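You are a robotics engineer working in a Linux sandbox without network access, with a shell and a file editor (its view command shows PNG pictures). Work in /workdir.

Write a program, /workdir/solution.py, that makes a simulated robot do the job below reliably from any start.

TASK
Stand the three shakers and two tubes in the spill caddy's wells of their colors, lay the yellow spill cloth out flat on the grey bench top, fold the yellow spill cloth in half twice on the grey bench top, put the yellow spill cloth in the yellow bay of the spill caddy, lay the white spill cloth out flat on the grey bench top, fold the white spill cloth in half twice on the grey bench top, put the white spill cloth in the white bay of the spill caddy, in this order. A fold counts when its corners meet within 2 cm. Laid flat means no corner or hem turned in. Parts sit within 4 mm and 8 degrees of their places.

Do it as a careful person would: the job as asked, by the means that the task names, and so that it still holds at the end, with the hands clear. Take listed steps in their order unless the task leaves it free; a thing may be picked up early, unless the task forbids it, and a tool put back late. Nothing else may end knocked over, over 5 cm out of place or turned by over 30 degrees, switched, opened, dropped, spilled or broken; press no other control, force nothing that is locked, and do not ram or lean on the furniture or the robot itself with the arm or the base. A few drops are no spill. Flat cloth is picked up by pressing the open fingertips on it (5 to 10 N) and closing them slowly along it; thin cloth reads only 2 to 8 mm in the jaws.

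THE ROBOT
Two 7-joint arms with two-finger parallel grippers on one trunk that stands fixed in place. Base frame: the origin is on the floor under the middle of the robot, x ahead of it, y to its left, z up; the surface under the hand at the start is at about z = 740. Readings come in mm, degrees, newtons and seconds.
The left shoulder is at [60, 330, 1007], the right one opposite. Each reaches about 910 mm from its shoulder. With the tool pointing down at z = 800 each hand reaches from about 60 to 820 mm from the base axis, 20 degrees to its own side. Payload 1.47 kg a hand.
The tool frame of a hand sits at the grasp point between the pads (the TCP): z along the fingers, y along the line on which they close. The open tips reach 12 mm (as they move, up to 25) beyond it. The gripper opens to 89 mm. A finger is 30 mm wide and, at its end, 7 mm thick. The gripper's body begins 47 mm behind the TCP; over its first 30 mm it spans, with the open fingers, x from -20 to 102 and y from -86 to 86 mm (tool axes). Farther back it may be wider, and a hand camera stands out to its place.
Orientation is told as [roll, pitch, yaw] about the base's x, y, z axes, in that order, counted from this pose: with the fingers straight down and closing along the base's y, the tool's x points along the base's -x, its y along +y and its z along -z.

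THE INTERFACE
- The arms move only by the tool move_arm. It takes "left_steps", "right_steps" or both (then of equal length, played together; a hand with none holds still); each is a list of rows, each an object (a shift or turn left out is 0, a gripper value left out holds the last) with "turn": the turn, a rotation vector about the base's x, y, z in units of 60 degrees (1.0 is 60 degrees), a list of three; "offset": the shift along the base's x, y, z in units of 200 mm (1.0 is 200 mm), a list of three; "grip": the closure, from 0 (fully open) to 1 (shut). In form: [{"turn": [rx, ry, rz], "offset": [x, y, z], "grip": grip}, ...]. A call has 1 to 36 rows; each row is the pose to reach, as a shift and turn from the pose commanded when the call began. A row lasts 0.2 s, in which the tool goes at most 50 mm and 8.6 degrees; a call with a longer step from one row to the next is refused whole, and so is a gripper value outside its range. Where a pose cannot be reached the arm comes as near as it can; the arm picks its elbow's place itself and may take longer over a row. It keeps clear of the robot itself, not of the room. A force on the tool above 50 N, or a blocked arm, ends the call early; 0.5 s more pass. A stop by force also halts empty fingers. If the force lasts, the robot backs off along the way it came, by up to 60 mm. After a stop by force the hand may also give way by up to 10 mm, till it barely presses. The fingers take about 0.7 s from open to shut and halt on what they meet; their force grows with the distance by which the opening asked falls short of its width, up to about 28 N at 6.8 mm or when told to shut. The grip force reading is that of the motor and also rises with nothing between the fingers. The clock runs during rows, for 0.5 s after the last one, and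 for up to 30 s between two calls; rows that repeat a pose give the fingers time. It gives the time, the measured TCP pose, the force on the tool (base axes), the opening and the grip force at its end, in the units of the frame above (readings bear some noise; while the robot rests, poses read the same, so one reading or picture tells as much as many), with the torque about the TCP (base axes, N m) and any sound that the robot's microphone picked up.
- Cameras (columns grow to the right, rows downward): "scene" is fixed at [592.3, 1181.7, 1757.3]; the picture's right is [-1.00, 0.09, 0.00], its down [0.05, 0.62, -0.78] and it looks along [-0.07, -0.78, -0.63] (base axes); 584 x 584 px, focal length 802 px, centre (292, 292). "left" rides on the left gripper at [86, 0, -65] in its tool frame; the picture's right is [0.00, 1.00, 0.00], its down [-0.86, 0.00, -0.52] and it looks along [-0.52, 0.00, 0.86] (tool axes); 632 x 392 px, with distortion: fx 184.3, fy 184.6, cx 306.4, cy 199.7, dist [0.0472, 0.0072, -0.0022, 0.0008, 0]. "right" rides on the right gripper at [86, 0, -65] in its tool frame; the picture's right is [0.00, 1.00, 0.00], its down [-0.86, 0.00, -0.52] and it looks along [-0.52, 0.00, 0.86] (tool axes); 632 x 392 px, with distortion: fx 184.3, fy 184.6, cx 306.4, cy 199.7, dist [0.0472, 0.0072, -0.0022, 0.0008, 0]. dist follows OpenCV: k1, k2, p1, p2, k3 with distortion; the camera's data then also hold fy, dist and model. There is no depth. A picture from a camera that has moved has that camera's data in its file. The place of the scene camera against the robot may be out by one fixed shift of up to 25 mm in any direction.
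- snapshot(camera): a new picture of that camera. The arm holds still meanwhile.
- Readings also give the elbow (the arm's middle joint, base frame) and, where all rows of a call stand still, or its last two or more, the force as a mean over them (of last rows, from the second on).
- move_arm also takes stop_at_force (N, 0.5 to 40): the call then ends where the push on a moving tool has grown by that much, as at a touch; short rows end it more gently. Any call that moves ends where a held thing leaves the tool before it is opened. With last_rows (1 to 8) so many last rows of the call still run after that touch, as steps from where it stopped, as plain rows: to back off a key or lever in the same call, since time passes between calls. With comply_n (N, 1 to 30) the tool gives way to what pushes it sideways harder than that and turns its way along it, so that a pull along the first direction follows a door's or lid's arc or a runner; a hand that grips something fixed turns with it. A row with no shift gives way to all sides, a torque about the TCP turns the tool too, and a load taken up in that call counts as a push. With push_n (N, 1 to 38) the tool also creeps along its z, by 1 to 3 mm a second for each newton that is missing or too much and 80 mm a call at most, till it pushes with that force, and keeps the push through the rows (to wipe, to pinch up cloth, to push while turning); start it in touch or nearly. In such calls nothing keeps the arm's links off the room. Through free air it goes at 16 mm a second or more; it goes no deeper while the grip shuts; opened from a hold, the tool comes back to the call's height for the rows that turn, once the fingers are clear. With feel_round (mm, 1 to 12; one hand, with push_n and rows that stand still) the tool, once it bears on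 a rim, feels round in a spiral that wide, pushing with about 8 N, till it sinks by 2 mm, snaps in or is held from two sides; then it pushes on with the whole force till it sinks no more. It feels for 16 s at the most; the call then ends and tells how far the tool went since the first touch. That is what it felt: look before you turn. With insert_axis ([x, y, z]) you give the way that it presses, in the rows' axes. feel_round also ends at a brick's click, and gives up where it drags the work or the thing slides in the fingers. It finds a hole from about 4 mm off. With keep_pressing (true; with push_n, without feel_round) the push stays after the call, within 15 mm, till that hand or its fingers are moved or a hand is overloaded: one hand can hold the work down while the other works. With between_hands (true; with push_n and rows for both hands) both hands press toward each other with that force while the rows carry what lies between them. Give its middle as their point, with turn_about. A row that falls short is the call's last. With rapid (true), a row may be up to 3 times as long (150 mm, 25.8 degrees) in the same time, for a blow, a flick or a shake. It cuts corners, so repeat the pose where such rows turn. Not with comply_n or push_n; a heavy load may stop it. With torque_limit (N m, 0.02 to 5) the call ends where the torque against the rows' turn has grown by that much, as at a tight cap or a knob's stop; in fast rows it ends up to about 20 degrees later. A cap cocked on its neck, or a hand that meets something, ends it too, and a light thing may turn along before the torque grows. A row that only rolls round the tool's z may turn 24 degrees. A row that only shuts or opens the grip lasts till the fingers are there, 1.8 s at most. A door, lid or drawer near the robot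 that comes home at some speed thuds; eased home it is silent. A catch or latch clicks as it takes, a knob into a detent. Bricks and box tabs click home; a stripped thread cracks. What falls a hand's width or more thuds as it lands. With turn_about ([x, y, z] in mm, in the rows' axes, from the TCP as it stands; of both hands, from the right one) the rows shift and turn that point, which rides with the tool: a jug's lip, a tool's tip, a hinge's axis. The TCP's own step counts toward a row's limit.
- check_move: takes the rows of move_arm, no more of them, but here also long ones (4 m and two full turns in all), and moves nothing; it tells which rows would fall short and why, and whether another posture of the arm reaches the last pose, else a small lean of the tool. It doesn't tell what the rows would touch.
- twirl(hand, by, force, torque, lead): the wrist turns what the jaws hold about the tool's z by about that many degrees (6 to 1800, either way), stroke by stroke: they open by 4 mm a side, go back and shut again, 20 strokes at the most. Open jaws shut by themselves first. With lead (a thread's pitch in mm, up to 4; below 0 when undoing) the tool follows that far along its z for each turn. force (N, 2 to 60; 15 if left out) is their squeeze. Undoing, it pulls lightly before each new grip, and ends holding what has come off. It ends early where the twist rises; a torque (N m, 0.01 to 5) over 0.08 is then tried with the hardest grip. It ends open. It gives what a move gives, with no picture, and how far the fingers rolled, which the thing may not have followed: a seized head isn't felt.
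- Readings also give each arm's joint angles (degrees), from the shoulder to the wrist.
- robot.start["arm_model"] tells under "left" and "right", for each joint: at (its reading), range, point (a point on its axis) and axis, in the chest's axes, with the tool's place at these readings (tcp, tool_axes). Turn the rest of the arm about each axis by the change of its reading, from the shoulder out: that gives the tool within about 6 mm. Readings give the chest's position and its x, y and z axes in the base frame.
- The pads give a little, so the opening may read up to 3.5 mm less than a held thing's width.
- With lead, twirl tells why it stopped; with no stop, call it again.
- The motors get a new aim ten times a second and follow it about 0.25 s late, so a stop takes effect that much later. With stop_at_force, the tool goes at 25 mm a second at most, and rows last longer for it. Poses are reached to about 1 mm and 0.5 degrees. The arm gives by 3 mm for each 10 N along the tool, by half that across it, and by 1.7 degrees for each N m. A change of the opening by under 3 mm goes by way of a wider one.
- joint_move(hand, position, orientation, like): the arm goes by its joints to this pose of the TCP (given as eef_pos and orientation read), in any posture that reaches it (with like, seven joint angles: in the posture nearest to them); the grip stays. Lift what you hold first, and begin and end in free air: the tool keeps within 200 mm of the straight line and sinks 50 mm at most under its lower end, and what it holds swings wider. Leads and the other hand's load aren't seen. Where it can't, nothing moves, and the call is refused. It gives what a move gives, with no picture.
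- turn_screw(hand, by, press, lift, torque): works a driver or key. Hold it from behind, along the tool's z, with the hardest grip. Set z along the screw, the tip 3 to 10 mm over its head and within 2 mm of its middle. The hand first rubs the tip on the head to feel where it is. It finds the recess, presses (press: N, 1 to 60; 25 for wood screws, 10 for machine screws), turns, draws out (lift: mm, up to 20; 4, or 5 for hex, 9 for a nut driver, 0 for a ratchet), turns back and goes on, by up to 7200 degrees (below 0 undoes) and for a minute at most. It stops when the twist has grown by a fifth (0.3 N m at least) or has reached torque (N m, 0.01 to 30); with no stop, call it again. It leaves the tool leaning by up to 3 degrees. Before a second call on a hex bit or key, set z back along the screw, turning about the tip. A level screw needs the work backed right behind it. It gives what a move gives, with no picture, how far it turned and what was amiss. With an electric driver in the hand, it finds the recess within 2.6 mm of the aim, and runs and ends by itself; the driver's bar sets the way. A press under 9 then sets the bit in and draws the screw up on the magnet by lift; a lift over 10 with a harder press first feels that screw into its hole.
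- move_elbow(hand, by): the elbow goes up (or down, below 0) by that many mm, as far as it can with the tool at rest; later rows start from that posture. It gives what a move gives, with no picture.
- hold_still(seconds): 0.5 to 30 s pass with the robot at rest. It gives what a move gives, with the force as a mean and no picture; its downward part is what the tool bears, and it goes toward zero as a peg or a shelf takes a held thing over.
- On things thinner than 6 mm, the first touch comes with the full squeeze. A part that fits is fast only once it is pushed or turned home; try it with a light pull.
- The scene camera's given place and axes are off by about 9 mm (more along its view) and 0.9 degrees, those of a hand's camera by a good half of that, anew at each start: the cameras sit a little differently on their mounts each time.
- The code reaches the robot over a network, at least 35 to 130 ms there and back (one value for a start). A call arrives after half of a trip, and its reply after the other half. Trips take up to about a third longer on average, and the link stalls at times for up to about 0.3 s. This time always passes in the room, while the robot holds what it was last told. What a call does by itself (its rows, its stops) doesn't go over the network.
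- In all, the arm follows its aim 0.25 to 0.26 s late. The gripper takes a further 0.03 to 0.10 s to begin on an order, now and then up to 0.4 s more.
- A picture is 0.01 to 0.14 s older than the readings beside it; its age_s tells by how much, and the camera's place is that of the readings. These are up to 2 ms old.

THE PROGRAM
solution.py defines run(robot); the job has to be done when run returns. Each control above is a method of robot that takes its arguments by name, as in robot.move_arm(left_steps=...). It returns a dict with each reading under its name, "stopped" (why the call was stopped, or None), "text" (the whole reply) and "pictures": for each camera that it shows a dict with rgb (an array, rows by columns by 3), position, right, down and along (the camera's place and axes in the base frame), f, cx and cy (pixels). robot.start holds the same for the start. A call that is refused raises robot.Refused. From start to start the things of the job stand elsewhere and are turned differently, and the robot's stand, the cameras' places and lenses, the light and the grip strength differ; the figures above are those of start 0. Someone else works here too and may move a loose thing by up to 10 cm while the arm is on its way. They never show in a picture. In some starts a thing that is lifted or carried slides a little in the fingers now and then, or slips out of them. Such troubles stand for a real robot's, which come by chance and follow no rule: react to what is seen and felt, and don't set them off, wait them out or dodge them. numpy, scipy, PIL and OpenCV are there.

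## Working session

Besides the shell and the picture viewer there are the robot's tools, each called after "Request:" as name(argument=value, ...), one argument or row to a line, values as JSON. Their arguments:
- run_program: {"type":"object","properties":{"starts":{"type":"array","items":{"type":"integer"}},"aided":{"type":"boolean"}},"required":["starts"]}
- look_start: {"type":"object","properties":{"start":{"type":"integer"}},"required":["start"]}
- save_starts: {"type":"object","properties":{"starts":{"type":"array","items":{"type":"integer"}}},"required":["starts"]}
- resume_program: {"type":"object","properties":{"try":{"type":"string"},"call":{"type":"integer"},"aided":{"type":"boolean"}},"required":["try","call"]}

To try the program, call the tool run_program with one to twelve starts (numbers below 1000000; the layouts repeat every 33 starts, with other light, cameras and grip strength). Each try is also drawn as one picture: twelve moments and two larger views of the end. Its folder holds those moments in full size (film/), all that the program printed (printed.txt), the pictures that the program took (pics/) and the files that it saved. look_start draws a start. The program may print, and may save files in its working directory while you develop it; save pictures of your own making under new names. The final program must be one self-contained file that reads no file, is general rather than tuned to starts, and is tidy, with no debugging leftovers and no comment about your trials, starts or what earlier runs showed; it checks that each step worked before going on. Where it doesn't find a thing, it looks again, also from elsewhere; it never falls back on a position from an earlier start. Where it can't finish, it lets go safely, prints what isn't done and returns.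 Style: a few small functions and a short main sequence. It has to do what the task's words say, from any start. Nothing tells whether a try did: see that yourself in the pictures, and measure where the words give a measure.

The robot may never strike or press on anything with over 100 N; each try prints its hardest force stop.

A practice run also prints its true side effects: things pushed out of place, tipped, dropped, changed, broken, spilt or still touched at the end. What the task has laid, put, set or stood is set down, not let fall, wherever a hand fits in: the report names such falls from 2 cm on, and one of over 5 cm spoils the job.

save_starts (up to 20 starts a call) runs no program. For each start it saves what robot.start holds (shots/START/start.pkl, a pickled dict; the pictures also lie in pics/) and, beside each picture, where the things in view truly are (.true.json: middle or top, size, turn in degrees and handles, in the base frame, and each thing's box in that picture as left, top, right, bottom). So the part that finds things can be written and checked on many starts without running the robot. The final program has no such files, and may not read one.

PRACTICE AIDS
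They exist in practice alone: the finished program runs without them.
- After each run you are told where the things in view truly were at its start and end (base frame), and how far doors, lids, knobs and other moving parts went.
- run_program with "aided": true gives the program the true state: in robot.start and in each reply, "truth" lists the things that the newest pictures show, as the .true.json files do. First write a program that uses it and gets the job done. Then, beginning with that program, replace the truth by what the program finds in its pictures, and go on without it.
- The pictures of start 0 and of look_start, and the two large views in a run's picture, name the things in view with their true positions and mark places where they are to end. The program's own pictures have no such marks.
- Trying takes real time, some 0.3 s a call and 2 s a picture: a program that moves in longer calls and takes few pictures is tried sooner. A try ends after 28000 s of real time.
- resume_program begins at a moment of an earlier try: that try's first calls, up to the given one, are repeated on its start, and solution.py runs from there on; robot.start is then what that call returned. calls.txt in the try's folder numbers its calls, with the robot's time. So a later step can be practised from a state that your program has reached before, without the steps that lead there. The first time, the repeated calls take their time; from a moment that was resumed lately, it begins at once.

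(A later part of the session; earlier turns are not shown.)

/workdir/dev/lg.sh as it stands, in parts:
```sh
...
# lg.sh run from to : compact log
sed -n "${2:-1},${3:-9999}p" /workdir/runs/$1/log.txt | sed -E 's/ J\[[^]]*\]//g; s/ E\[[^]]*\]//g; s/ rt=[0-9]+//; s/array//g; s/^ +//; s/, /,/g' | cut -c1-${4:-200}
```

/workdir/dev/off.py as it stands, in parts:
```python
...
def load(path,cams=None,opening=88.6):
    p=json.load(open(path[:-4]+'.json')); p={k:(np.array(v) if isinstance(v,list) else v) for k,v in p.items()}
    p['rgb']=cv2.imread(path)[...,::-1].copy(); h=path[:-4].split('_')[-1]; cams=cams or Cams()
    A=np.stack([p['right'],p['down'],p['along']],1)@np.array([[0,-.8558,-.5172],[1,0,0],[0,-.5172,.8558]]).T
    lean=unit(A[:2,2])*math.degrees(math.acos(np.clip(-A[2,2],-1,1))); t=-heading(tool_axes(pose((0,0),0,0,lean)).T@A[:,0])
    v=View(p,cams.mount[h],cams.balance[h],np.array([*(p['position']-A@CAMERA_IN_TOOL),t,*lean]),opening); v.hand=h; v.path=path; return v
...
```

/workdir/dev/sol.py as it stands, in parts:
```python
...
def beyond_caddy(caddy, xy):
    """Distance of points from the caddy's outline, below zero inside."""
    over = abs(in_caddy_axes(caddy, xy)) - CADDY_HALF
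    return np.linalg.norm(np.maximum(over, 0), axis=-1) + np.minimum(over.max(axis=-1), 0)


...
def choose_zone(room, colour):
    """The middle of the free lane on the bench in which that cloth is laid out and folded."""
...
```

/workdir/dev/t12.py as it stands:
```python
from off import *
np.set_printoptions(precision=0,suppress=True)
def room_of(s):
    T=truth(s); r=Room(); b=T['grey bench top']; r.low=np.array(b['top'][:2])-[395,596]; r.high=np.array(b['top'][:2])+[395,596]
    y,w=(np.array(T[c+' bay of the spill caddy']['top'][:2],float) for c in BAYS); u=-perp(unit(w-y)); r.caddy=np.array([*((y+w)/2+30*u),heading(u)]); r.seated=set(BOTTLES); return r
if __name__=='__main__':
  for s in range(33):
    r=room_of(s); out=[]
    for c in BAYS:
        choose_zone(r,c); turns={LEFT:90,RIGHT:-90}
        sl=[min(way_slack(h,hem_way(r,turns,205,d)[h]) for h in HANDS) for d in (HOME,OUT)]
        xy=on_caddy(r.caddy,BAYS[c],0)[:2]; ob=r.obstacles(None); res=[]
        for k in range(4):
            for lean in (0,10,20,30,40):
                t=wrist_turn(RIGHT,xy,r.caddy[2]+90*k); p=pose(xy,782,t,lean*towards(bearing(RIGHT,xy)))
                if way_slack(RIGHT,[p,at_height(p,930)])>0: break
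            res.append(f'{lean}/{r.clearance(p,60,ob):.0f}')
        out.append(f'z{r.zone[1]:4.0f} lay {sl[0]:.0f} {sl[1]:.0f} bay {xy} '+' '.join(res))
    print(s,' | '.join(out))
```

```bash
cd /workdir; cat dev/parts/30_find.py dev/parts/50_bottles.py
```

```text
# ---------------------------------------------------------------- finding the bench, the caddy and the bottles

RIM, FLOOR = BENCH + 32.0, BENCH + 4.0
CADDY_HALF = np.array([124.0, 182.0])
LABEL_HALF = 60.0
BAYS = {"yellow": (-30.0, -90.0), "white": (-30.0, 90.0)}
BOTTLES = {                 # radius, height, place of its well in the caddy
    "green": (12.0, 80.0, (92.0, 146.0)),
    "black": (16.0, 80.0, (92.0, 82.0)),
    "purple": (21.0, 95.0, (92.0, 12.0)),
    "blue": (21.0, 95.0, (92.0, -65.5)),
    "orange": (21.0, 95.0, (92.0, -143.5)),
}
RING_WIDTH = 8.0            # a well's coloured ring ends this far outside its bottle


def balance_colours(view):
    """Sets the camera's colour balance so that the bench under it comes out grey."""
    rgb, seen = view.sample(Grid.around(view.place, 200, 4.0).at(BENCH))
    logs = np.log(rgb[seen])
    tints = logs - logs.mean(axis=1, keepdims=True)
    tints = tints[np.linalg.norm(tints - np.median(tints, axis=0), axis=1) < 0.13]
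    cool = tints[:, 0] - tints[:, 2]
    view.balance *= np.exp(-np.median(tints[cool < np.percentile(cool, 25) + 0.03], axis=0))


def looks_like_bench(rgb):
    """Which cells of BENCH_GRID are as grey and as bright as the middle of the bench."""
    smooth = cv2.GaussianBlur(rgb, (0, 0), 1.0)
    grey = (abs(warmth(smooth)) < 0.06) & (hue_and_saturation(smooth)[1] < 0.08)
    middle = (abs(BENCH_GRID.xy - [500, 0]) < [200, 280]).all(-1)
    shade = smooth[..., 1] / np.median(smooth[middle][:, 1])
    return grey & (shade > 0.55) & (shade < 1.18)


def find_bench(views):
    """The lowest and the highest corner of the grey bench top."""
    grey, seen = mosaic(views, BENCH_GRID, BENCH, looks_like_bench)
    top = biggest_blob(ndimage.binary_opening((grey > 0.5) & seen, iterations=3))
    spans = [np.flatnonzero(top.sum(axis=1 - axis) > 25) for axis in (0, 1)]
    if not all(map(len, spans)):
        raise Trouble("the bench top is not in sight")
    return BENCH_GRID.place([s[0] for s in spans]), BENCH_GRID.place([s[-1] for s in spans])


def on_caddy(caddy, local, z):
    """A point given in the caddy's own axes; a caddy is [x, y, turn]."""
    u = towards(caddy[2])
    return np.array([*(caddy[:2] + local[0] * u + local[1] * perp(u)), z])


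def in_caddy_axes(caddy, xy):
    u = towards(caddy[2])
    return (xy - caddy[:2]) @ np.stack([u, perp(u)], 1)


def beyond_caddy(caddy, xy):
    """Distance of points from the caddy's outline, below zero inside."""
    over = abs(in_caddy_axes(caddy, xy)) - CADDY_HALF
    return np.linalg.norm(np.maximum(over, 0), axis=-1) + np.minimum(over.max(axis=-1), 0)


def spot_caddy(views):
    """The caddy's rough place, from the pattern of its red parts; None if it is not in sight."""
    red, seen = mosaic(views, BENCH_GRID, RIM - 12, lambda rgb: coloured(rgb, "red"))
    signed, offsets = (2 * red - 1) * seen, Grid.around((0, 0), 240, BENCH_GRID.step).xy
    found = []
    for turn in range(0, 360, 3):
        caddy = np.array([0.0, 0.0, turn])
        outside = beyond_caddy(caddy, offsets)
        pattern = np.where(outside < 0, 1.0, -1.0 * (outside < 24))
        for bay in BAYS.values():
            pattern[abs(in_caddy_axes(caddy, offsets) - bay).max(-1) < LABEL_HALF] = -1
        score = cv2.filter2D(signed, -1, (pattern / abs(pattern).sum()).astype(np.float32), borderType=cv2.BORDER_CONSTANT)
        place, fit = BENCH_GRID.peak(score)
        found.append((fit, *place, turn))
    return np.array(max(found)[1:]) if max(found)[0] > 0.35 else None


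def caddy_marks(view, caddy, search):
    """Well rings and label corners in the picture, each as (point in the caddy's axes, pixel)."""
    def not_red(rgb):
        return (rgb[..., 1:].max(-1) - 0.45 * rgb[..., 0]) / np.median(rgb[..., 0])

    def ring(radius):
        return lambda xy: (np.linalg.norm(xy, axis=-1) - radius, 1.0)

    def corner(signs):
        def shape(xy):
            out = in_caddy_axes(np.array([0, 0, caddy[2]]), xy) * signs
            return out.max(-1), out.min(-1) > -28
        return shape

    marks = [((*well, RIM), ring(radius + RING_WIDTH), 0.07) for radius, _, well in BOTTLES.values()]
    marks += [((*(bay + LABEL_HALF * signs), FLOOR), corner(signs), 0.25)
              for bay in BAYS.values() for signs in np.array(list(itertools.product((-1, 1), repeat=2)))]
    found = []
    for local, shape, least in marks:
        point = on_caddy(caddy, local, local[2])
        if view.steepness(point) > 0.62:
            point, strength = edge_match(view, point, not_red, shape, search)
            if strength > least:
                found.append((local, view.pixels(point)))
    return found


def fit_caddy(views, caddy, calibrate=False):
    """The caddy's exact place from its marks, or None; `calibrate` also corrects the camera's mount."""
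    mount = views[0].mount
    for search in (15, 6):
        marks = [(view, *mark) for view in views for mark in caddy_marks(view, caddy, search)]
        if len(marks) < (12 if calibrate else 3):
            return None

        def misfit(x):
            errors = [view.pixels(on_caddy(x, local, local[2]), x[3:] if calibrate else None) - pixel for view, local, pixel in marks]
            return np.r_[np.ravel(errors), 0.25 * x[3:] / [4, 4, 4, 0.5, 0.5, 0.5] if calibrate else []]

        x = np.r_[caddy, mount] if calibrate else caddy
        for scale in (3.0, 0.4):
            x = optimize.least_squares(misfit, x, loss="cauchy", f_scale=scale).x
        caddy = x[:3]
        if calibrate:
            mount[:] = x[3:]
    agreeing = np.linalg.norm(misfit(x)[:2 * len(marks)].reshape(-1, 2), axis=1) < 1.3
    fit_caddy.debug = (len(marks), agreeing.sum(), np.median(abs(misfit(x))), marks)  #DEV
    return caddy if agreeing.sum() >= max(3, 0.55 * len(marks)) else None


def spot_cap(views, colour, top, grid, allowed=True):
    """Where a cap of that colour best fills its disc at that height and ends on its far side; and how well."""
    radius, points = BOTTLES[colour][0], grid.at(top)
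    offsets = np.linalg.norm(Grid.around((0, 0), grid.step * round((radius + 4) / grid.step), grid.step).xy, axis=-1)
    disc = (offsets < radius - 1.5).astype(np.float32)
    total, weights = 0.0, 0.0
    for view in views:
        rgb, seen = view.sample(points)
        mask = (coloured(rgb, colour) & seen).astype(np.float32)
        away = np.arctan2(grid.xy[..., 1] - view.place[1], grid.xy[..., 0] - view.place[0])
        index, beyond = np.indices(mask.shape, np.float32), 0.0
        for turn in np.radians([-100, -50, 0, 50, 100]):
            shifted = index + (radius + 6) / grid.step * np.stack([np.cos(away + turn), np.sin(away + turn)])
            beyond = beyond + ndimage.map_coordinates(mask, shifted, order=1) / 5
        weight = ndimage.binary_erosion(seen, disc) * np.maximum(view.steepness(points) - 0.4, 0) ** 2
        total, weights = total + weight * (cv2.filter2D(mask, -1, disc / disc.sum()) ** 2 - 0.65 * beyond), weights + weight
    return grid.peak(ndimage.gaussian_filter(total / (weights + 0.004) * allowed, 0.7))


def pale(rgb):
    grey = hue_and_saturation(rgb)[1] < 0.2
    return grey & (rgb[..., 1] > 1.1 * np.median(rgb[grey][:, 1])) if grey.any() else grey


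def spot_fallen(views, colour, grid, allowed=True):
    """Where a bottle best seems to lie, as [x, y, direction from its foot to its cap]; and how well."""
    radius, height, _ = BOTTLES[colour]
    cap = mosaic(views, grid, BENCH + radius, lambda rgb: coloured(rgb, colour))[0]
    body = mosaic(views, grid, BENCH + radius, lambda rgb: coloured(rgb, colour) | pale(rgb))[0]
    offsets, found = Grid.around((0, 0), 72, grid.step).xy, []

    def contrast(feature, outside, counted):
        inner, outer = outside < -1.5, (outside > 3) & (outside < 11) & counted
        return cv2.filter2D(feature, -1, (inner / inner.sum() - outer / outer.sum()).astype(np.float32))

    for turn in np.arange(0, 360, 2 * grid.step):
        along, across = offsets @ towards(turn), abs(offsets @ perp(towards(turn))) - radius
        score = contrast(cap, np.maximum(abs(along - height / 2 + 7) - 7, across), along > height / 2 - 14)
        score = score + contrast(body, np.maximum(abs(along) - height / 2, across), True)
        place, fit = grid.peak(score / 2 * allowed)
        found.append((fit, *place, turn))
    return np.array(max(found)[1:]), max(found)[0]


def measure_cap(view, colour, top, near):
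    """The exact middle of a cap within reach of `near`, or None."""
    rough, fit = spot_cap([view], colour, top, Grid.around(near, 150, 2.0))
    if fit < 0.5:
        return None
    radius, away = BOTTLES[colour][0], rough - view.place[:2]
    own = np.median(view.sample(Grid.around(rough, radius / 2, 1.0).at(top))[0], axis=(0, 1))
    key = -own if colour == "black" else own - own.mean()

    def far_rim(xy):
        r = np.linalg.norm(xy, axis=-1)
        return r - radius, (xy @ unit(away) > -0.3 * r) | (np.linalg.norm(away) < radius)

    point, strength = edge_match(view, np.array([*rough, top]), lambda rgb: rgb @ key / (key @ key), far_rim, 10)
    return point[:2] if strength > 0.12 else rough if fit > 0.75 else None
# ---------------------------------------------------------------- bottles

GRIP_DEPTH = 15.0           # the TCP sits this far under the top of a cap
HOVER = 886.0               # TCP height with the fingertips just above the tallest bottle
CARRY = 950.0
LEANS = (0, 15, 28, 40, 48, 56, 63)


def jaws_for(colour):
    return 2 * BOTTLES[colour][0] + 26


def best_stance(room, hand, colour, xy, foot, lean):
    """The best pose with that lean for holding a bottle that stands at xy, or None."""
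    obstacles, found = room.obstacles(without=colour), []
    for swing in range(-150, 151, 15):
        turn = bearing(hand, xy) + swing
        p = pose(xy, foot + BOTTLES[colour][1] - GRIP_DEPTH, turn, lean * towards(turn))
        reach = min(slack(hand, p), slack(hand, at_height(p, CARRY)))
        free = room.clearance(p, jaws_for(colour), obstacles) if reach > 3 else 0
        if free > 5:
            found.append((min(free, 25) + 0.3 * min(reach, 40) - 0.03 * abs(swing), swing, p))
    return max(found)[2] if found else None


def carry_way(start, end):
    """Poses at carrying height between two stances, along which a held bottle stays upright."""
    lean = np.linalg.norm(end[4:])
    return [pose(p, CARRY, p[3], lean * towards(p[3])) for p in np.linspace(start, end, 7)]


def free_spots(room, colour):
    """Bare places for putting a bottle down, those best reached by both hands first."""
    xy = BENCH_GRID.xy[::8, ::8]
    free = (ndimage.distance_transform_edt(room.bare)[::8, ::8] * BENCH_GRID.step > 45) & (beyond_caddy(room.caddy, xy) > 70)
    for name, place in room.bottles.items():
        if place is not None and name != colour and name not in room.seated:
            free &= np.linalg.norm(xy - place, axis=-1) > 120
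    return sorted(xy[free], key=lambda spot: gap(spot, (500, -20)))[:6]


def plan_transfer(room, colour, direct):
    """(hand, pick pose, put pose) for a bottle: to its well if `direct`, else to a handier spot; or None."""
    start = room.bottles[colour]
    goals = [room.well(colour)] if direct else [spot for spot in free_spots(room, colour) if gap(spot, start) > 60]
    for lean in LEANS:
        for hand in [RIGHT] if direct else [RIGHT, LEFT]:
            pick = best_stance(room, hand, colour, start, BENCH, lean)
            for goal in goals if pick is not None else []:
                put = best_stance(room, hand, colour, goal, FLOOR if direct else BENCH, lean)
                if put is not None and way_slack(hand, carry_way(pick, put)) > 0:
                    return hand, pick, put
        if direct and lean >= 40:
            break
    return None


def holds_bottle(rig, hand, colour):
    return abs(rig.opening(hand) - 2 * BOTTLES[colour][0] + 1) < 5


def let_go(rig, hand, opening):
    rig.fingers([hand], [opening])
    rig.move({hand: at_height(rig.aim[hand], max(CARRY, rig.aim[hand][2]))}, step=25)


def grasp_bottle(rig, hand, colour):
    """Shuts the fingers and lifts; tells whether the bottle came along."""
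    rig.fingers([hand], [2 * BOTTLES[colour][0] + 6, 0])
    if holds_bottle(rig, hand, colour):
        rig.move({hand: at_height(rig.aim[hand], CARRY)}, step=25)
    else:
        let_go(rig, hand, jaws_for(colour))
    return holds_bottle(rig, hand, colour)


def pick_bottle(rig, room, hand, colour, pick):
    """Lifts a standing bottle; returns how far its axis lies to the camera side of the TCP, or None."""
    travel(rig, hand, [at_height(pick, CARRY), at_height(pick, HOVER)], opening=FULL_OPEN)
    room.bottles[colour] = seen = measure_cap(rig.look(hand), colour, BENCH + BOTTLES[colour][1], pick)
    print("seen", colour, seen, pick[3:])  #DEV
    if seen is None:
        room.misses.append((colour, pick))
    if seen is None or gap(seen, pick) > 12:
        return None
    pick = pose(seen, *pick[2:4], pick[4:])
    rig.move({hand: at_height(pick, HOVER - 8)}, opening=jaws_for(colour), settle=2)
    room.bottles[colour] = None
    if not rig.move({hand: pick}, step=12, stop_at_force=5):
        return let_go(rig, hand, jaws_for(colour))
    offset = (seen - rig.pose[hand][:2]) @ towards(pick[3])
    if grasp_bottle(rig, hand, colour):
        return offset
    return room.misses.append((colour, pick))


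def lower_bottle(rig, hand, put):
    """Lowers the held bottle till it bears on something; tells whether that is about as low as `put`."""
    rig.move({hand: raised(put, -8)}, step=12, stop_at_force=4)
    return rig.pose[hand][2] < put[2] + 16


def over_well(rig, room, colour, put):
    """Carries the held bottle over its well, wherever the caddy now is; returns the stance there, or None."""
    lean = np.linalg.norm(put[4:])
    for _ in range(3):
        if put is None or not rig.move({RIGHT: carry_way(rig.aim[RIGHT], put)}, settle=2):
            return None
        if not caddy_in_place(room, rig.look(RIGHT)):
            find_caddy(rig, room, opening=None)
            if gap(put, room.well(colour)) < 12:
                rig.move({RIGHT: at_height(put, CARRY)}, settle=2)
        if gap(put, room.well(colour)) < 12:
            return put if holds_bottle(rig, RIGHT, colour) else None
        put = best_stance(room, RIGHT, colour, room.well(colour), FLOOR, lean)
    return None


def insert_bottle(rig, put):
    """Lowers the held bottle into the well under it, feeling for the hole if it lands on the rim."""
    on_rim = raised(put, RIM - FLOOR)
    rig.move({RIGHT: at_height(put, CARRY - 8)})
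    for _ in range(3):
        if lower_bottle(rig, RIGHT, put):
            return True
        if rig.pose[RIGHT][2] > on_rim[2] + 14:
            return False
        touched = rig.pose[RIGHT][2]
        rig.move({RIGHT: at_height(put, touched + 4)})
    if lower_bottle(rig, RIGHT, put):
        return True
    rig.fingers([RIGHT], [0, 0], push_n=6, feel_round=5, insert_axis=[0, 0, -1])
    return rig.pose[RIGHT][2] < put[2] + 16


def put_down(rig, room, hand, colour, way):
    rig.move({hand: way[:-1]}, settle=1)
    if holds_bottle(rig, hand, colour):
        lower_bottle(rig, hand, way[-1])
    let_go(rig, hand, jaws_for(colour))
    room.misses.clear()


def free_stance(room, hand, colour, lean):
    stances = (best_stance(room, hand, colour, spot, BENCH, lean) for spot in free_spots(room, colour))
    stance = next((p for p in stances if p is not None), None)
    if stance is None:
        raise Trouble(f"there is no free spot for the {colour} bottle")
    return stance


def set_aside(rig, room, hand, colour, put):
    put_down(rig, room, hand, colour, carry_way(rig.aim[hand], put) + [put])
    room.bottles[colour] = put[:2]


def is_seated(room, view, colour):
    cap = Grid.around(room.well(colour), 60, 2.0)
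    inside = np.linalg.norm(cap.xy - room.well(colour), axis=-1) < BOTTLES[colour][0] - 4
    return coloured(view.sample(cap.at(FLOOR + BOTTLES[colour][1]))[0], colour)[inside].mean() > 0.75


def transfer(rig, room, colour, direct, plan):
    hand, pick, put = plan
    lean = np.linalg.norm(put[4:])
    offset = pick_bottle(rig, room, hand, colour, pick)
    if offset is None:
        return
    if not direct:
        return set_aside(rig, room, hand, colour, put)
    put = over_well(rig, room, colour, put)
    print("well", colour, room.well(colour), offset, room.caddy)  #DEV
    if put is not None and insert_bottle(rig, pose(room.well(colour) - offset * towards(put[3]), *put[2:4], put[4:])):
        let_go(rig, hand, jaws_for(colour))
        view = rig.look(hand)
        caddy_in_place(room, view)
        if is_seated(room, view, colour):
            room.seated.add(colour)
    elif holds_bottle(rig, hand, colour):
        rig.move({hand: at_height(rig.aim[hand], CARRY)}, step=25)
        set_aside(rig, room, hand, colour, free_stance(room, hand, colour, lean))


def fallen_grips(room, colour, lying):
    """Ways to take a fallen bottle, as (hand, pose): slanted to stand it up, or else from straight above."""
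    axis, obstacles = towards(lying[2]), room.obstacles(without=colour)
    for hand in (RIGHT, LEFT):
        near_cap = lying[:2] + (BOTTLES[colour][1] / 2 - 18) * axis
        p = pose(near_cap, BENCH + 31, wrist_turn(hand, near_cap, lying[2]), -30 * axis)
        if way_slack(hand, [p, at_height(p, CARRY)]) > 3 and room.clearance(p, jaws_for(colour), obstacles) > 6:
            yield hand, p
    upright = [(hand, pose(lying, BENCH + 27, wrist_turn(hand, lying, lying[2] + flip))) for hand in HANDS for flip in (0, 180)]
    upright = [(hand, p) for hand, p in upright if way_slack(hand, [p, at_height(p, CARRY)]) > 0]
    yield from sorted(upright, key=lambda grip: -room.clearance(raised(grip[1], 34), jaws_for(colour), obstacles))


def raise_fallen(rig, room, colour):
    """Stands a fallen bottle on a free spot, or first lays it there if the slanted hand cannot get at it."""
    rough, room.bottles[colour] = room.bottles[colour], None
    views = [look_at(rig, RIGHT if rough[1] < 150 else LEFT, rough[:2] + shift, 1030) for shift in ((0, 45), (-30, -45))]
    standing, fit = spot_cap(views, colour, BENCH + BOTTLES[colour][1], Grid.around(rough, 160, 2.0))
    if fit > 0.55:
        room.bottles[colour] = standing
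        return
    lying, fit = spot_fallen(views, colour, Grid.around(rough, 160, 2.0))
    hand, pick = next(fallen_grips(room, colour, lying), (None, None))
    print("fallen", colour, lying, fit, hand, pick)  #DEV
    if fit < 0.55 or hand is None:
        return room.misses.append((colour, rough))
    slanted = pick[4:].any()
    put = free_stance(room, hand, colour, 60 if slanted else 0)
    if not slanted:
        put = pose(put, BENCH + 30, wrist_turn(hand, put, bearing(hand, put) - 50 * SIDE[hand] + pick[3] - lying[2]))
    travel(rig, hand, [at_height(pick, CARRY), at_height(pick, HOVER)], opening=jaws_for(colour))
    if not rig.move({hand: pick}, step=12, stop_at_force=5):
        rig.move({hand: raised(rig.aim[hand], 3)})
    if grasp_bottle(rig, hand, colour):
        put_down(rig, room, hand, colour, [pose(put, CARRY, put[3]), at_height(put, CARRY), put])


def next_transfer(room):
    """The handiest bottle to move next, as (colour, direct, plan), or None."""
    waiting = [colour for colour in BOTTLES.keys() - room.seated if room.bottles[colour] is not None]
    waiting.sort(key=lambda colour: gap(room.bottles[colour], shoulder(RIGHT)))
    for direct in (True, False):
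        plans = [(colour, direct, plan) for colour in waiting for plan in [plan_transfer(room, colour, direct)] if plan]
        if plans:
            return min(plans, key=lambda choice: np.linalg.norm(choice[2][1][4:]))
    return None


def stock_bottles(rig, room):
    for _ in range(30):
        waiting = [colour for colour in BOTTLES if colour not in room.seated]
        if not waiting:
            return
        if any(room.bottles[colour] is None for colour in waiting):
            survey(rig, room)
        fallen = [colour for colour in waiting if room.bottles[colour] is not None and len(room.bottles[colour]) == 3]
        choice = None if fallen else next_transfer(room)
        print("transfer", choice and choice[:2], {c: room.bottles[c] for c in waiting}, choice and choice[2])  #DEV
        if fallen:
            raise_fallen(rig, room, fallen[0])
        elif choice is not None:
            transfer(rig, room, *choice)
        else:
            room.bottles[waiting[0]] = None
    raise Trouble("not in their wells: " + ", ".join(waiting))
```

```bash
cd /workdir; grep -n -i -B4 -A4 "50 N\|too large\|above 50\|force on the tool is" runs/021_start160/log.txt | sed -E 's/ rt=[0-9]+//; s/^([0-9]+)- +/\1 /; s/, /,/g' | cut -c1-220 | head -40; grep -h TEXT runs/021_*/log.txt | sed -E 's/[0-9.]+/N/g' | cut -c1-150 | sort | uniq -c | sort -rn | head -20; grep -c REFUSED runs/021_*/log.txt
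```

```text
729 TEXT stops so far: 2
730 #395 snap pics/448_left.png
731 #396 t=899.1   L16 [398.1,362.8,1004.4] [9.3,0.5,-169.8] F[-1.1,0.8,-0.1] w88.9 g0.0 J[-108,-80,51,130,61,119,-56] E[188,72,1095]
732 TEXT the right wrist leant on something,up to 23 N
733:   TEXT stops so far: 3,the hardest at 50 N
734:   TEXT stopped in row 4 (left hand): the force on the tool passed its limit at 50 N (the readings are from after the stop) (hand on the other arm); the commanded pose is now the measured one
735 #397 t=899.8   R11 [442.4,287.8,849.2] [6.7,2.7,-36.6] F[1.0,0.0,1.1] w88.8 g0.0 J[38,63,43,52,-38,69,-72] E[258,-129,1108]
736 TEXT right hand out of reach,approached as far as the arm can: row 1 (row 1: the arm would meet the other arm; short by 33.0 mm and 0.0 degrees)
737:   TEXT stops so far: 4,the hardest at 50 N
738 TEXT stopped in row 1 (left hand): the arm was blocked (arm near the other arm); the commanded pose is now the measured one
739 #398 t=901.8   L9 [397.7,363.2,1004.2] [8.8,0.3,-169.5] F[-0.4,0.5,-0.7] w0.0 g22.4 J[-108,-80,51,130,61,119,-55] E[188,78,1090]
740 TEXT left hand out of reach,approached as far as the arm can: row 2 (row 2: the arm would meet the other arm; short by 40.0 mm and 7.0 degrees)
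741:   TEXT stops so far: 4,the hardest at 50 N
742 #399 t=909.0  {'stop_at_force': 2} L36 [405.3,349.2,934.5] [6.3,-0.6,-161.3] F[-0.9,0.9,0.0] w0.0 g22.0 J[-36,-25,27,144,20,60,-3] E[7,262,1291]
743:   TEXT stops so far: 4,the hardest at 50 N
744 TEXT stopped in row 26 (left hand): the force on the tool changed by as much as was asked (hand on the other arm); the commanded pose now lies on the row's line,as far along as the tool got
745 #400 t=910.2  {'push_n': 4} L3 [404.6,348.4,930.0] [6.5,-0.5,-161.3] F[-1.3,0.8,1.1] w0.0 g22.6 J[-35,-25,27,145,21,59,-3] E[7,263,1290]
746:   TEXT stops so far: 4,the hardest at 50 N
747 #401 t=911.2   L2 [406.2,348.5,950.9] [6.3,-0.4,-161.3] F[-0.3,0.0,0.0] w0.0 g22.6 J[-35,-26,26,143,20,63,-2] E[-1,260,1294]
748:   TEXT stops so far: 4,the hardest at 50 N
749 #402 t=912.6   R3 [440.9,272.6,941.3] [5.7,1.8,-37.0] F[4.2,0.1,-11.7] w88.8 g0.2 J[40,58,43,44,-35,81,-74] E[239,-129,1133]
750:   TEXT stops so far: 4,the hardest at 50 N
751-PACK 11 yellow k20 s50 o17 size 141 133 lag 21 7 moved [29.  9.] 14:165.5
752 #403 t=914.0   L4 [399.5,372.1,1028.6] [-0.2,0.1,-179.9] F[-0.4,0.6,-0.3] w0.0 g22.6 J[-33,-29,21,132,10,75,-17] E[-14,258,1287]
753:   TEXT stops so far: 4,the hardest at 50 N
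754 #404 t=916.6   R10 [461.1,266.9,920.6] [1.2,4.6,-108.4] F[1.0,-1.1,-0.6] w50.0 g0.0 J[45,60,31,39,-27,81,-7] E[235,-116,1114]
755:   TEXT stops so far: 4,the hardest at 50 N
756 #405 t=918.9   R13 [476.7,253.9,890.3] [-1.3,0.7,-158.6] F[0.2,-1.0,-0.1] w50.0 g0.0 J[51,70,19,21,-17,89,36] E[232,-92,1060]
757 TEXT right hand out of reach,approached as far as the arm can: row 8 (row 8: the arm is stretched; short by 4.0 mm and 7.0 degrees)
758:   TEXT stops so far: 4,the hardest at 50 N
759 #406 t=920.5   R5 [487.8,251.6,796.2] [0.3,-0.1,172.6] F[-0.1,-0.5,0.0] w50.0 g0.0 J[51,74,11,28,-11,79,64] E[238,-93,1039]
760:   TEXT stops so far: 4,the hardest at 50 N
761 #407 t=922.5  {'stop_at_force': 5} R4 [487.8,252.6,779.4] [0.0,0.1,172.7] F[0.6,-0.5,3.2] w50.0 g0.4 J[51,74,11,31,-11,75,64] E[240,-96,1040]
762:   TEXT stops so far: 4,the hardest at 50 N
763 TEXT stopped in row 4 (right hand): the force on the tool changed by as much as was asked; the commanded pose now lies on the row's line,as far along as the tool got
764 #408 t=925.5  {'push_n': 9} R6 [488.3,254.6,778.1] [-0.4,0.1,172.6] F[0.1,0.1,9.3] w5.7 g17.0 J[51,75,11,30,-11,76,64] E[241,-94,1031]
765:   TEXT stops so far: 4,the hardest at 50 N
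766-PINCH 50.0 9 [5.7]
767 #409 t=929.5   R16 [459.8,51.7,771.6] [-34.4,-0.1,172.6] F[0.2,0.2,-0.1] w4.5 g28.0 J[-8,38,48,130,12,1,22] E[272,-324,1217]
768:   TEXT stops so far: 4,the hardest at 50 N
    398    TEXT stops so far: N, the hardest at N N
    329    TEXT left hand out of reach, approached as far as the arm can: row N
    297    TEXT stopped in row N (left hand): the force on the tool changed by as much as was asked; the commanded pose now lies on the row's line, as far alo
    264    TEXT stopped in row N (right hand): the force on the tool changed by as much as was asked; the commanded pose now lies on the row's line, as far al
    207    TEXT stops so far: N
    134    TEXT right hand out of reach, approached as far as the arm can: row N
     24    TEXT right hand out of reach, approached as far as the arm can: row N (row N: the arm would meet the other arm; short by N mm and N degrees)
     17    TEXT stopped in row N (left hand): the held thing left the tool; the commanded pose is now the measured one
     10    TEXT left hand out of reach, approached as far as the arm can: row N (row N: the arm would meet the other arm; short by N mm and N degrees)
      6    TEXT left hand out of reach, approached as far as the arm can: row N (row N: the arm is stretched; short by N mm and N degrees)
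      4    TEXT the right wrist leant on something, up to N N
      4    TEXT stopped in row N (right hand): the held thing left the tool; the commanded pose is now the measured one
      4    TEXT right hand out of reach, approached as far as the arm can: row N (row N: the arm is stretched; short by N mm and N degrees)
      2    TEXT stopped in row N (left hand): the arm was blocked (arm near the other arm); the commanded pose is now the measured one
      1    TEXT the right tool went since the first touch: [N, N, N]
      1    TEXT the right tool went since the first touch: [-N, N, N]
      1    TEXT stopped in row N (right hand): the arm was blocked (hand on the other arm); the commanded pose is now the measured one
      1    TEXT stopped in row N (left hand): the force on the tool passed its limit at N N (the readings are from after the stop) (hand on the other arm); th
      1    TEXT stopped in row N (left hand): the force on the tool changed by as much as was asked (hand on the other arm); the commanded pose now lies on th
      1    TEXT heard: thud
runs/021_start160/log.txt:0
runs/021_start161/log.txt:0
runs/021_start162/log.txt:0
runs/021_start163/log.txt:0
runs/021_start164/log.txt:0
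runs/021_start165/log.txt:0
runs/021_start166/log.txt:0
runs/021_start167/log.txt:0
runs/021_start168/log.txt:0
runs/021_start169/log.txt:0
runs/021_start170/log.txt:0
runs/021_start171/log.txt:0
```

```bash
cd /workdir; for s in 163 168 161 169 170 160; do echo == $s; grep -B2 "left the tool" runs/021_start$s/log.txt | grep -v '^--' | sed -E 's/ J\[[^]]*\]//g; s/ E\[[^]]*\]//g; s/ rt=[0-9]+//; s/^ +//; s/, /,/g; s/; the commanded.*//' | cut -c1-190; done; cd dev; python3 - <<'E'
from t12 import *
for s in range(33):
    r=room_of(s); o=[]
    for c in BAYS: choose_zone(r,c); o.append(round(r.zone[1]))
    xy=BENCH_GRID.xy[BENCH_GRID.xy[...,0]<680]; right=max([r.low[1],*xy[beyond_caddy(r.caddy,xy)<8][:,1]])
    xy=BENCH_GRID.xy[BENCH_GRID.xy[...,0]<r.low[0]+330]; right2=max([r.low[1],*xy[beyond_caddy(r.caddy,xy)<8][:,1]])
    print(s,int(r.low[0]),int(r.high[1]),int(right),int(right2),o,end=' | ')
E
```

```text
== 163
taut 141.77552052675557 150.3099812087969 [ 0.4 -1.2 -1. ] [ 0.1  2.4 -0.6] [-1.  0.] {'left': array([479. , 63.6,770.2, 50.8,  1.6,-19.9]),'right': array([490.1,-77.7,770.2, 86.6, -1.6, 19.
#245 t=525.8   L20 [598.3,116.5,1001.6] [7.6,0.1,-89.6] F[0.1,-0.6,-0.8] w0.0 g16.6 R20 [599.0,-46.5,999.6] [7.9,0.5,-90.1] F[-1.0,0.7,-0.6] w7.9 g16.7
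TEXT stopped in row 4 (left hand): the held thing left the tool
#260 t=558.2   L7 [372.8,49.3,774.9] [-0.7,0.2,73.1] F[2.1,-1.4,8.3] w51.5 g2.6
#261 t=559.3   L6 [369.8,50.8,801.6] [-0.2,0.2,73.0] F[0.0,-0.2,2.9] w49.8 g0.0
TEXT stopped in row 3 (left hand): the held thing left the tool
PINCH 50.0 7 [0.0]
#322 t=699.7   L1 [454.7,107.7,786.1] [-0.1,0.3,142.0] F[0.6,0.2,-0.5] w0.0 g17.2
TEXT stopped in row 1 (left hand): the held thing left the tool
PINCH 50.0 7 [6.0]
#541 t=1203.5   L22 [437.9,9.0,797.7] [0.3,0.3,-178.2] F[0.4,-0.2,1.9] w0.1 g17.1
TEXT stopped in row 3 (left hand): the held thing left the tool
PINCH 50.0 7 [6.2]
#570 t=1273.2   L22 [493.6,36.5,976.3] [1.4,3.8,-160.4] F[-1.0,0.5,0.6] w0.2 g17.0
TEXT stopped in row 11 (left hand): the held thing left the tool
== 168
#57 t=98.2   R2 [697.8,-89.5,805.7] [0.1,0.0,80.9] F[0.0,0.2,0.4] w31.9 g26.6
#58 t=100.2   R6 [697.2,-89.1,948.7] [-0.2,-0.1,80.9] F[-0.5,0.1,-0.5] w0.0 g21.5
TEXT stopped in row 6 (right hand): the held thing left the tool
TEXT heard: thud
#102 t=174.8   R15 [526.0,-44.3,948.4] [0.4,-0.1,-147.0] F[0.6,-1.5,-0.6] w0.0 g22.0
TEXT stopped in row 4 (right hand): the held thing left the tool
PINCH 50.0 6 [3.4,6.9]
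#223 t=423.3   L20 [505.0,86.5,928.5] [0.4,-0.1,-117.8] F[-0.1,-0.6,1.9] w0.0 g21.2 R20 [412.0,-95.3,926.3] [-0.4,-0.2,61.1] F[-0.9,2.4,0.6] w6.6 g3.8
TEXT stopped in row 10 (left hand): the held thing left the tool
== 161
PINCH 50.0 7 [4.5]
#415 t=910.5   L16 [415.5,64.3,800.6] [-0.6,-0.2,30.4] F[-0.4,-0.5,0.3] w0.0 g22.5
TEXT stopped in row 3 (left hand): the held thing left the tool
PINCH 50.0 7 [4.7]
#681 t=1556.9   L16 [400.1,83.8,837.2] [0.2,0.3,170.3] F[-0.3,-0.7,1.7] w0.0 g22.2
TEXT stopped in row 4 (left hand): the held thing left the tool
== 169
PINCH 64.0 9 [0.0,7.2]
#223 t=497.7   L1 [478.8,68.5,787.1] [-9.3,-11.6,-106.2] F[0.5,0.8,-0.4] w0.0 g22.7
TEXT stopped in row 1 (left hand): the held thing left the tool
== 170
#548 t=1246.7   L19 [555.3,156.4,772.3] [0.2,-0.1,-89.8] F[-0.6,-1.1,-0.7] w4.9 g16.3 R19 [556.2,-48.5,773.6] [-0.3,0.4,90.0] F[-0.6,0.3,0.3] w0.0 g14.1
#549 t=1247.4   L7 [554.6,156.4,771.9] [0.2,-0.1,-89.8] F[0.3,0.5,-0.2] w4.9 g15.9 R7 [556.1,-48.3,772.2] [-0.3,0.5,90.0] F[-0.1,-0.2,1.3] w0.0 g14.2
TEXT stopped in row 1 (right hand): the held thing left the tool
== 160
#240 t=514.8   R1 [477.2,83.6,791.0] [0.1,0.0,-173.8] F[-0.3,-0.2,-0.3] w0.0 g12.4
TEXT stops so far: 2
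TEXT stopped in row 1 (right hand): the held thing left the tool
0 204 498 -214 -226 [20, 20] | 1 204 298 -354 -354 [-82, 20] | 2 204 498 -126 -154 [94, 94] | 3 204 398 -226 -246 [18, 20] | 4 254 448 -190 -190 [30, 30] | 5 204 498 -166 -166 [54, 54] | 6 254 298 -314 -314 [-82, 20] | 7 254 448 -314 -318 [20, 20] | 8 204 498 -198 -198 [22, 22] | 9 204 398 -18 -18 [110, 180] | 10 204 398 -222 -250 [18, 20] | 11 204 498 -218 -266 [20, 20] | 12 204 348 -366 -394 [-32, 20] | 13 204 498 -166 -190 [54, 54] | 14 204 398 -242 -242 [18, 20] | 15 204 498 -126 -126 [94, 94] | 16 204 348 -294 -294 [-32, 20] | 17 254 448 -178 -178 [42, 42] | 18 204 448 -206 -206 [20, 20] | 19 254 548 -130 -130 [90, 90] | 20 204 298 -466 -506 [-82, 20] | 21 254 448 -258 -266 [20, 20] | 22 204 598 -102 -126 [118, 118] | 23 254 448 -318 -318 [20, 20] | 24 204 398 -114 -114 [62, 106] | 25 254 448 -230 -242 [20, 20] | 26 254 548 -122 -122 [98, 98] | 27 204 398 -186 -226 [26, 34] | 28 204 498 -74 -90 [132, 146] | 29 204 498 -142 -142 [78, 78] | 30 204 398 -230 -246 [18, 20] | 31 204 398 -178 -206 [30, 42] | 32 204 348 -294 -310 [-32, 20] | 
```

```bash
cd /workdir; sed -n 700,731p runs/021_start160/log.txt | grep -v "stops so far" | sed -E 's/ rt=[0-9]+//; s/^ +//; s/, /,/g; s/ F\[[^]]*\]//g' | cut -c1-200; python3 - <<'E'
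import re,glob,numpy as np
# elbow excursions in production-like calls
for f in sorted(glob.glob('/workdir/runs/02[01]_*/log.txt')):
    w={'L':[], 'R':[]}
    for l in open(f):
        for h,e in re.findall(r' ([LR])\d+ \[[^E]*E\[([^\]]*)\]',l): w[h].append([float(x) for x in e.split(',')])
    L,R=np.array(w['L']),np.array(w['R']); print(f[14:26],'L y',L[:,1].min(),L[:,1].max(),'z',L[:,2].min(),' R y',R[:,1].min(),R[:,1].max(),'z',R[:,2].min())
E
```

```text
#381 t=876.6   L21 [479.5,254.6,782.6] [38.2,0.0,172.3] w7.2 g17.3 J[-25,20,20,131,42,49,-47] E[200,374,1264]
#382 snap pics/435_left.png
#383 t=878.8   L7 [481.3,267.5,782.2] [38.1,0.1,172.2] w42.5 g0.0 J[-26,20,19,130,41,50,-47] E[200,380,1263]
#384 t=881.2   L8 [485.0,293.8,916.0] [0.0,-0.2,172.2] w42.5 g0.1 J[-17,-5,22,131,2,54,-5] E[88,321,1300]
#385 t=882.8   L5 [399.0,370.4,1026.0] [0.1,-0.1,179.7] w42.5 g0.0 J[-22,-28,13,133,6,74,-13] E[-21,286,1292]
#386 t=887.2   R15 [434.2,161.4,1036.3] [0.1,14.0,-127.2] w88.8 g0.1 J[18,21,42,88,-17,62,10] E[182,-250,1270]
#387 snap pics/440_right.png
SEE 18 yellow k20 s50 o17 1 [472.5 235.7] side 132.0 box 140.8 133.5 [(93,0.9),(94,0.9),(98,1.9),(93,1.4)]
#388 t=891.3   R16 [432.6,290.0,822.5] [-0.2,17.2,-52.5] w88.8 g0.1 J[33,68,48,52,-29,66,-62] E[272,-144,1080]
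#389 snap pics/442_right.png
#390 t=893.0   R14 [433.5,293.7,851.6] [7.0,3.1,-35.8] w88.8 g0.0 J[39,63,44,52,-38,69,-72] E[255,-127,1104]
TEXT right hand out of reach,approached as far as the arm can: row 4 (row 4: the arm would meet the other arm; short by 9.0 mm and 8.0 degrees)
#391 snap pics/444_right.png
#392 t=893.9   R11 [433.2,293.9,851.7] [7.0,3.1,-35.8] w88.8 g0.1 J[39,63,44,52,-38,69,-72] E[255,-127,1104]
TEXT right hand out of reach,approached as far as the arm can: row 1 (row 1: the arm would meet the other arm; short by 1.0 mm and 7.0 degrees)
#393 t=894.7   R11 [433.2,294.1,852.6] [7.0,3.1,-35.8] w88.8 g0.0 J[39,63,44,52,-38,69,-72] E[254,-130,1107]
TEXT right hand out of reach,approached as far as the arm can: row 1 (row 1: the arm would meet the other arm; short by 39.0 mm and 0.0 degrees)
#394 t=896.0   L18 [397.2,372.9,1024.4] [0.3,-0.1,179.5] w87.7 g0.2 J[-22,-28,12,133,6,74,-14] E[-21,287,1289]
TEXT left hand out of reach,approached as far as the arm can: row 1 (row 1: the arm would meet the other arm; short by 13.0 mm and 7.0 degrees)
TEXT the right wrist leant on something,up to 7 N
#395 snap pics/448_left.png
#396 t=899.1   L16 [398.1,362.8,1004.4] [9.3,0.5,-169.8] w88.9 g0.0 J[-108,-80,51,130,61,119,-56] E[188,72,1095]
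020_start148 L y 218.0 411.0 z 1157.0  R y -405.0 -219.0 z 1114.0
020_start149 L y 220.0 465.0 z 1127.0  R y -409.0 -168.0 z 1008.0
020_start150 L y 224.0 438.0 z 1177.0  R y -375.0 -195.0 z 1090.0
020_start151 L y 234.0 477.0 z 1136.0  R y -391.0 -139.0 z 1096.0
020_start152 L y 198.0 393.0 z 1148.0  R y -467.0 -201.0 z 1093.0
020_start153 L y 211.0 421.0 z 1157.0  R y -423.0 -137.0 z 1142.0
020_start154 L y 223.0 459.0 z 1159.0  R y -500.0 -140.0 z 966.0
020_start155 L y 214.0 370.0 z 1137.0  R y -454.0 -173.0 z 1081.0
020_start156 L y 242.0 454.0 z 1179.0  R y -494.0 -153.0 z 912.0
020_start157 L y 214.0 392.0 z 1121.0  R y -415.0 -162.0 z 1121.0
020_start158 L y 235.0 466.0 z 1127.0  R y -406.0 -145.0 z 1091.0
020_start159 L y 221.0 432.0 z 1175.0  R y -440.0 -164.0 z 1091.0
021_start160 L y 71.0 517.0 z 1090.0  R y -433.0 -70.0 z 1018.0
021_start161 L y 197.0 507.0 z 1176.0  R y -416.0 -112.0 z 1088.0
021_start162 L y 162.0 563.0 z 1174.0  R y -482.0 -137.0 z 1130.0
021_start163 L y 170.0 470.0 z 1169.0  R y -479.0 -157.0 z 1147.0
021_start164 L y 136.0 473.0 z 1126.0  R y -448.0 -74.0 z 1107.0
021_start165 L y 169.0 489.0 z 1170.0  R y -530.0 -129.0 z 1065.0
021_start166 L y 109.0 569.0 z 1073.0  R y -430.0 -102.0 z 1112.0
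021_start167 L y 198.0 492.0 z 1183.0  R y -442.0 -112.0 z 1047.0
021_start168 L y 169.0 521.0 z 1177.0  R y -474.0 -107.0 z 1128.0
021_start169 L y 160.0 553.0 z 1119.0  R y -439.0 -126.0 z 1104.0
021_start170 L y 190.0 475.0 z 1171.0  R y -440.0 -115.0 z 1072.0
021_start171 L y 102.0 535.0 z 1017.0  R y -441.0 -106.0 z 1078.0
```

```bash
cd /workdir; cat > dev/t20.py <<'E'
import re,glob,sys,numpy as np
rows=[]
for f in sorted(sum([glob.glob(f'/workdir/runs/{r}_*/log.txt') for r in sys.argv[1:]],[])):
    prev=None; info={}
    for l in open(f):
        if l.startswith('taut'):
            m=re.match(r'taut ([\d.]+) ([\d.]+) \[[^]]*\] \[[^]]*\] \[ *(-?1)',l); info.update(g=float(m[1]),w=float(m[2]),d=int(m[3]))
        if 'left the tool' in l: info['slip']=1
        if l.startswith('SEE'):
            m=re.search(r'side ([\d.]+) box ([\d.]+) ([\d.]+)',l); cur=tuple(map(float,m.groups())); tag=l.split()[3]
            if prev and tag in('lay','drag','slide'): rows.append((f[14:26],int(l.split()[1]),tag,prev,cur,info))
            prev=cur; info={}
for tag in('lay','drag','slide'):
    for lo,hi in((0,155),(155,170),(170,185),(185,200),(200,220),(220,235),(235,260)):
        r=[x for x in rows if x[2]==tag and lo<=x[3][0]<hi]
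        if r:
            a=np.array([x[4][0] for x in r]); print(tag,lo,hi,len(r),'after mean %.0f'%a.mean(),'>=239: %.2f  >=220: %.2f >=190: %.2f'%((a>=239).mean(),(a>=220).mean(),(a>=190).mean()),'slip',sum('slip' in x[5] for x in r),'nolift',sum('g' not in x[5] for x in r) if tag=='lay' else '')
for d in(-1,1):
    r=[x for x in rows if x[2]=='lay' and x[3][0]>=215 and x[5].get('d')==d]; print('dir',d,len(r),sorted(round(x[4][0]) for x in r))
r=[x for x in rows if x[2]=='lay' and 'w' in x[5] and x[3][0]<215]
for lo,hi in((0,110),(110,140),(140,160),(160,180),(180,200),(200,260)):
    a=np.array([(x[3][0],x[4][0]) for x in r if lo<=x[5]['w']<hi]); 
    if len(a): print('taut',lo,hi,len(a),a.mean(0).round(),(a[:,1]>=220).mean().round(2))
E
python3 dev/t20.py 021 020 019 016
```

```text
lay 0 155 65 after mean 165 >=239: 0.00  >=220: 0.05 >=190: 0.11 slip 1 nolift 0
lay 155 170 152 after mean 181 >=239: 0.06  >=220: 0.14 >=190: 0.27 slip 2 nolift 4
lay 170 185 93 after mean 198 >=239: 0.13  >=220: 0.30 >=190: 0.51 slip 2 nolift 1
lay 185 200 38 after mean 221 >=239: 0.39  >=220: 0.71 >=190: 0.82 slip 2 nolift 2
lay 200 220 43 after mean 232 >=239: 0.56  >=220: 0.84 >=190: 0.98 slip 0 nolift 1
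lay 220 235 79 after mean 236 >=239: 0.57  >=220: 0.96 >=190: 1.00 slip 2 nolift 0
lay 235 260 110 after mean 237 >=239: 0.77  >=220: 0.95 >=190: 0.95 slip 10 nolift 3
drag 0 155 27 after mean 160 >=239: 0.00  >=220: 0.00 >=190: 0.04 slip 0 nolift 
drag 155 170 33 after mean 162 >=239: 0.00  >=220: 0.00 >=190: 0.03 slip 5 nolift 
drag 170 185 24 after mean 170 >=239: 0.00  >=220: 0.04 >=190: 0.12 slip 4 nolift 
drag 185 200 7 after mean 176 >=239: 0.00  >=220: 0.14 >=190: 0.14 slip 1 nolift 
drag 200 220 6 after mean 169 >=239: 0.00  >=220: 0.00 >=190: 0.00 slip 1 nolift 
slide 0 155 82 after mean 180 >=239: 0.06  >=220: 0.21 >=190: 0.37 slip 18 nolift 
slide 155 170 6 after mean 186 >=239: 0.00  >=220: 0.00 >=190: 0.33 slip 0 nolift 
slide 170 185 1 after mean 236 >=239: 0.00  >=220: 1.00 >=190: 1.00 slip 0 nolift 
dir -1 99 [215, 222, 223, 224, 227, 227, 228, 228, 229, 230, 231, 231, 232, 233, 233, 235, 236, 236, 236, 237, 237, 237, 237, 238, 239, 239, 239, 239, 240, 240, 240, 240, 240, 240, 240, 240, 240, 240, 240, 240, 241, 241, 241, 241, 241, 241, 241, 241, 241, 241, 241, 241, 241, 241, 241, 241, 241, 242, 242, 242, 242, 242, 242, 242, 242, 242, 242, 242, 242, 242, 242, 242, 242, 243, 243, 243, 243, 243, 243, 243, 243, 243, 243, 243, 243, 243, 243, 244, 244, 244, 244, 244, 244, 244, 244, 244, 245, 245, 246]
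dir 1 96 [155, 174, 213, 215, 217, 221, 222, 223, 223, 226, 228, 228, 228, 229, 229, 229, 229, 230, 230, 231, 231, 232, 232, 233, 234, 234, 236, 236, 236, 237, 237, 238, 238, 239, 239, 239, 239, 239, 240, 240, 240, 240, 240, 240, 240, 240, 240, 240, 240, 240, 240, 240, 240, 241, 241, 241, 241, 241, 241, 241, 241, 242, 242, 242, 242, 242, 242, 242, 242, 242, 242, 242, 242, 242, 243, 243, 243, 243, 243, 243, 243, 243, 243, 243, 243, 244, 244, 244, 244, 244, 244, 244, 244, 244, 244, 245]
taut 0 110 3 [130. 139.] 0.0
taut 110 140 16 [158. 180.] 0.12
taut 140 160 63 [166. 182.] 0.16
taut 160 180 82 [166. 186.] 0.2
taut 180 200 109 [180. 215.] 0.61
taut 200 260 101 [171. 180.] 0.13
```

```bash
cd /workdir; grep -n "stow\|bay_view" dev/lab020.py | cut -c1-260; python3 - <<'E'
import glob,cv2,numpy as np,pickle
fs=sorted(glob.glob('runs/020_*/s_*bay.png'))[:21]; ims=[cv2.imread(f) for f in fs]; ims+=[0*ims[0]]*(-len(ims)%7)
cv2.imwrite('dev/view/a.png',np.vstack([np.hstack(ims[i:i+7]) for i in range(0,len(ims),7)]))
s=pickle.load(open('shots/0/start.pkl','rb')); print([j['range'] for j in s['arm_model']['left']['joints']] if 'joints' in s['arm_model']['left'] else s['arm_model']['left'])
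E
grep -h "^seen" -A0 runs/02[01]_*/log.txt | wc -l; python3 - <<'E'
import re,glob,numpy as np
for f in sorted(glob.glob('/workdir/runs/0[12]*_*/log.txt')):
    last=None
    for l in open(f):
        if l.startswith('transfer'): last=l
        if l.startswith('seen') and last:
            c=l.split()[1]; m=re.search(r"'%s': array\(\[([^\]]*)\]"%c,last); s=re.match(r'seen \w+ (None|\[[^\]]*\])',l)[1]
            if m:
                a=np.array([float(x) for x in m[1].split(',')])[:2]
                if s!='None':
                    b=np.array([float(x) for x in s[1:-1].split()])
                    if np.linalg.norm(a-b)>25: print(f[14:26],c,a,b)
E
```

```text
22:    out,across,span,tag=carry(n+ci+4,k); a=stow(rig,room,colour,k,out,across,span); bay_view(rig,room,colour,turned(k.end,a),turned(k.hem,a),tag); return True
{'at': [36.2, -25.46, -15.99, 124.1, -6.9, 80.57, -157.17], 'range': [[-175.0, 175.0], [-116.0, 118.0], [-175.0, 175.0], [-3.0, 181.0], [-175.0, 175.0], [-95.0, 178.0], [-175.0, 175.0]], 'point': [[60.0, 330.0, 0.0], [60.0, 330.0, 0.0], [-41.7, 404.4, 264.5], [3.7, 389.2, 286.2], [330.3, 261.7, 306.0], [330.3, 261.7, 306.0], [400.3, 232.2, 209.0]], 'axis': [[0.0, 0.0, -1.0], [0.5907, 0.8069, 0.0], [0.3469, -0.254, -0.9028], [0.3672, 0.9226, -0.1184], [-0.9092, 0.3829, 0.1639], [0.3881, 0.9216, 0.0], [0.0, 0.0, 1.0]], 'slides': [False, False, False, False, False, False, False], 'tcp': [400.3, 232.2, 59.2], 'tool_axes': [[-1.0, 0.0001, 0.0], [0.0001, 1.0, 0.0], [0.0, 0.0, -1.0]]}
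271
020_start153 black [680.8 335.4] [707.8 337.8]
020_start153 black [681.4 335.9] [707.8 338.4]
020_start153 black [707.8 338.4] [742.4 364.5]
```

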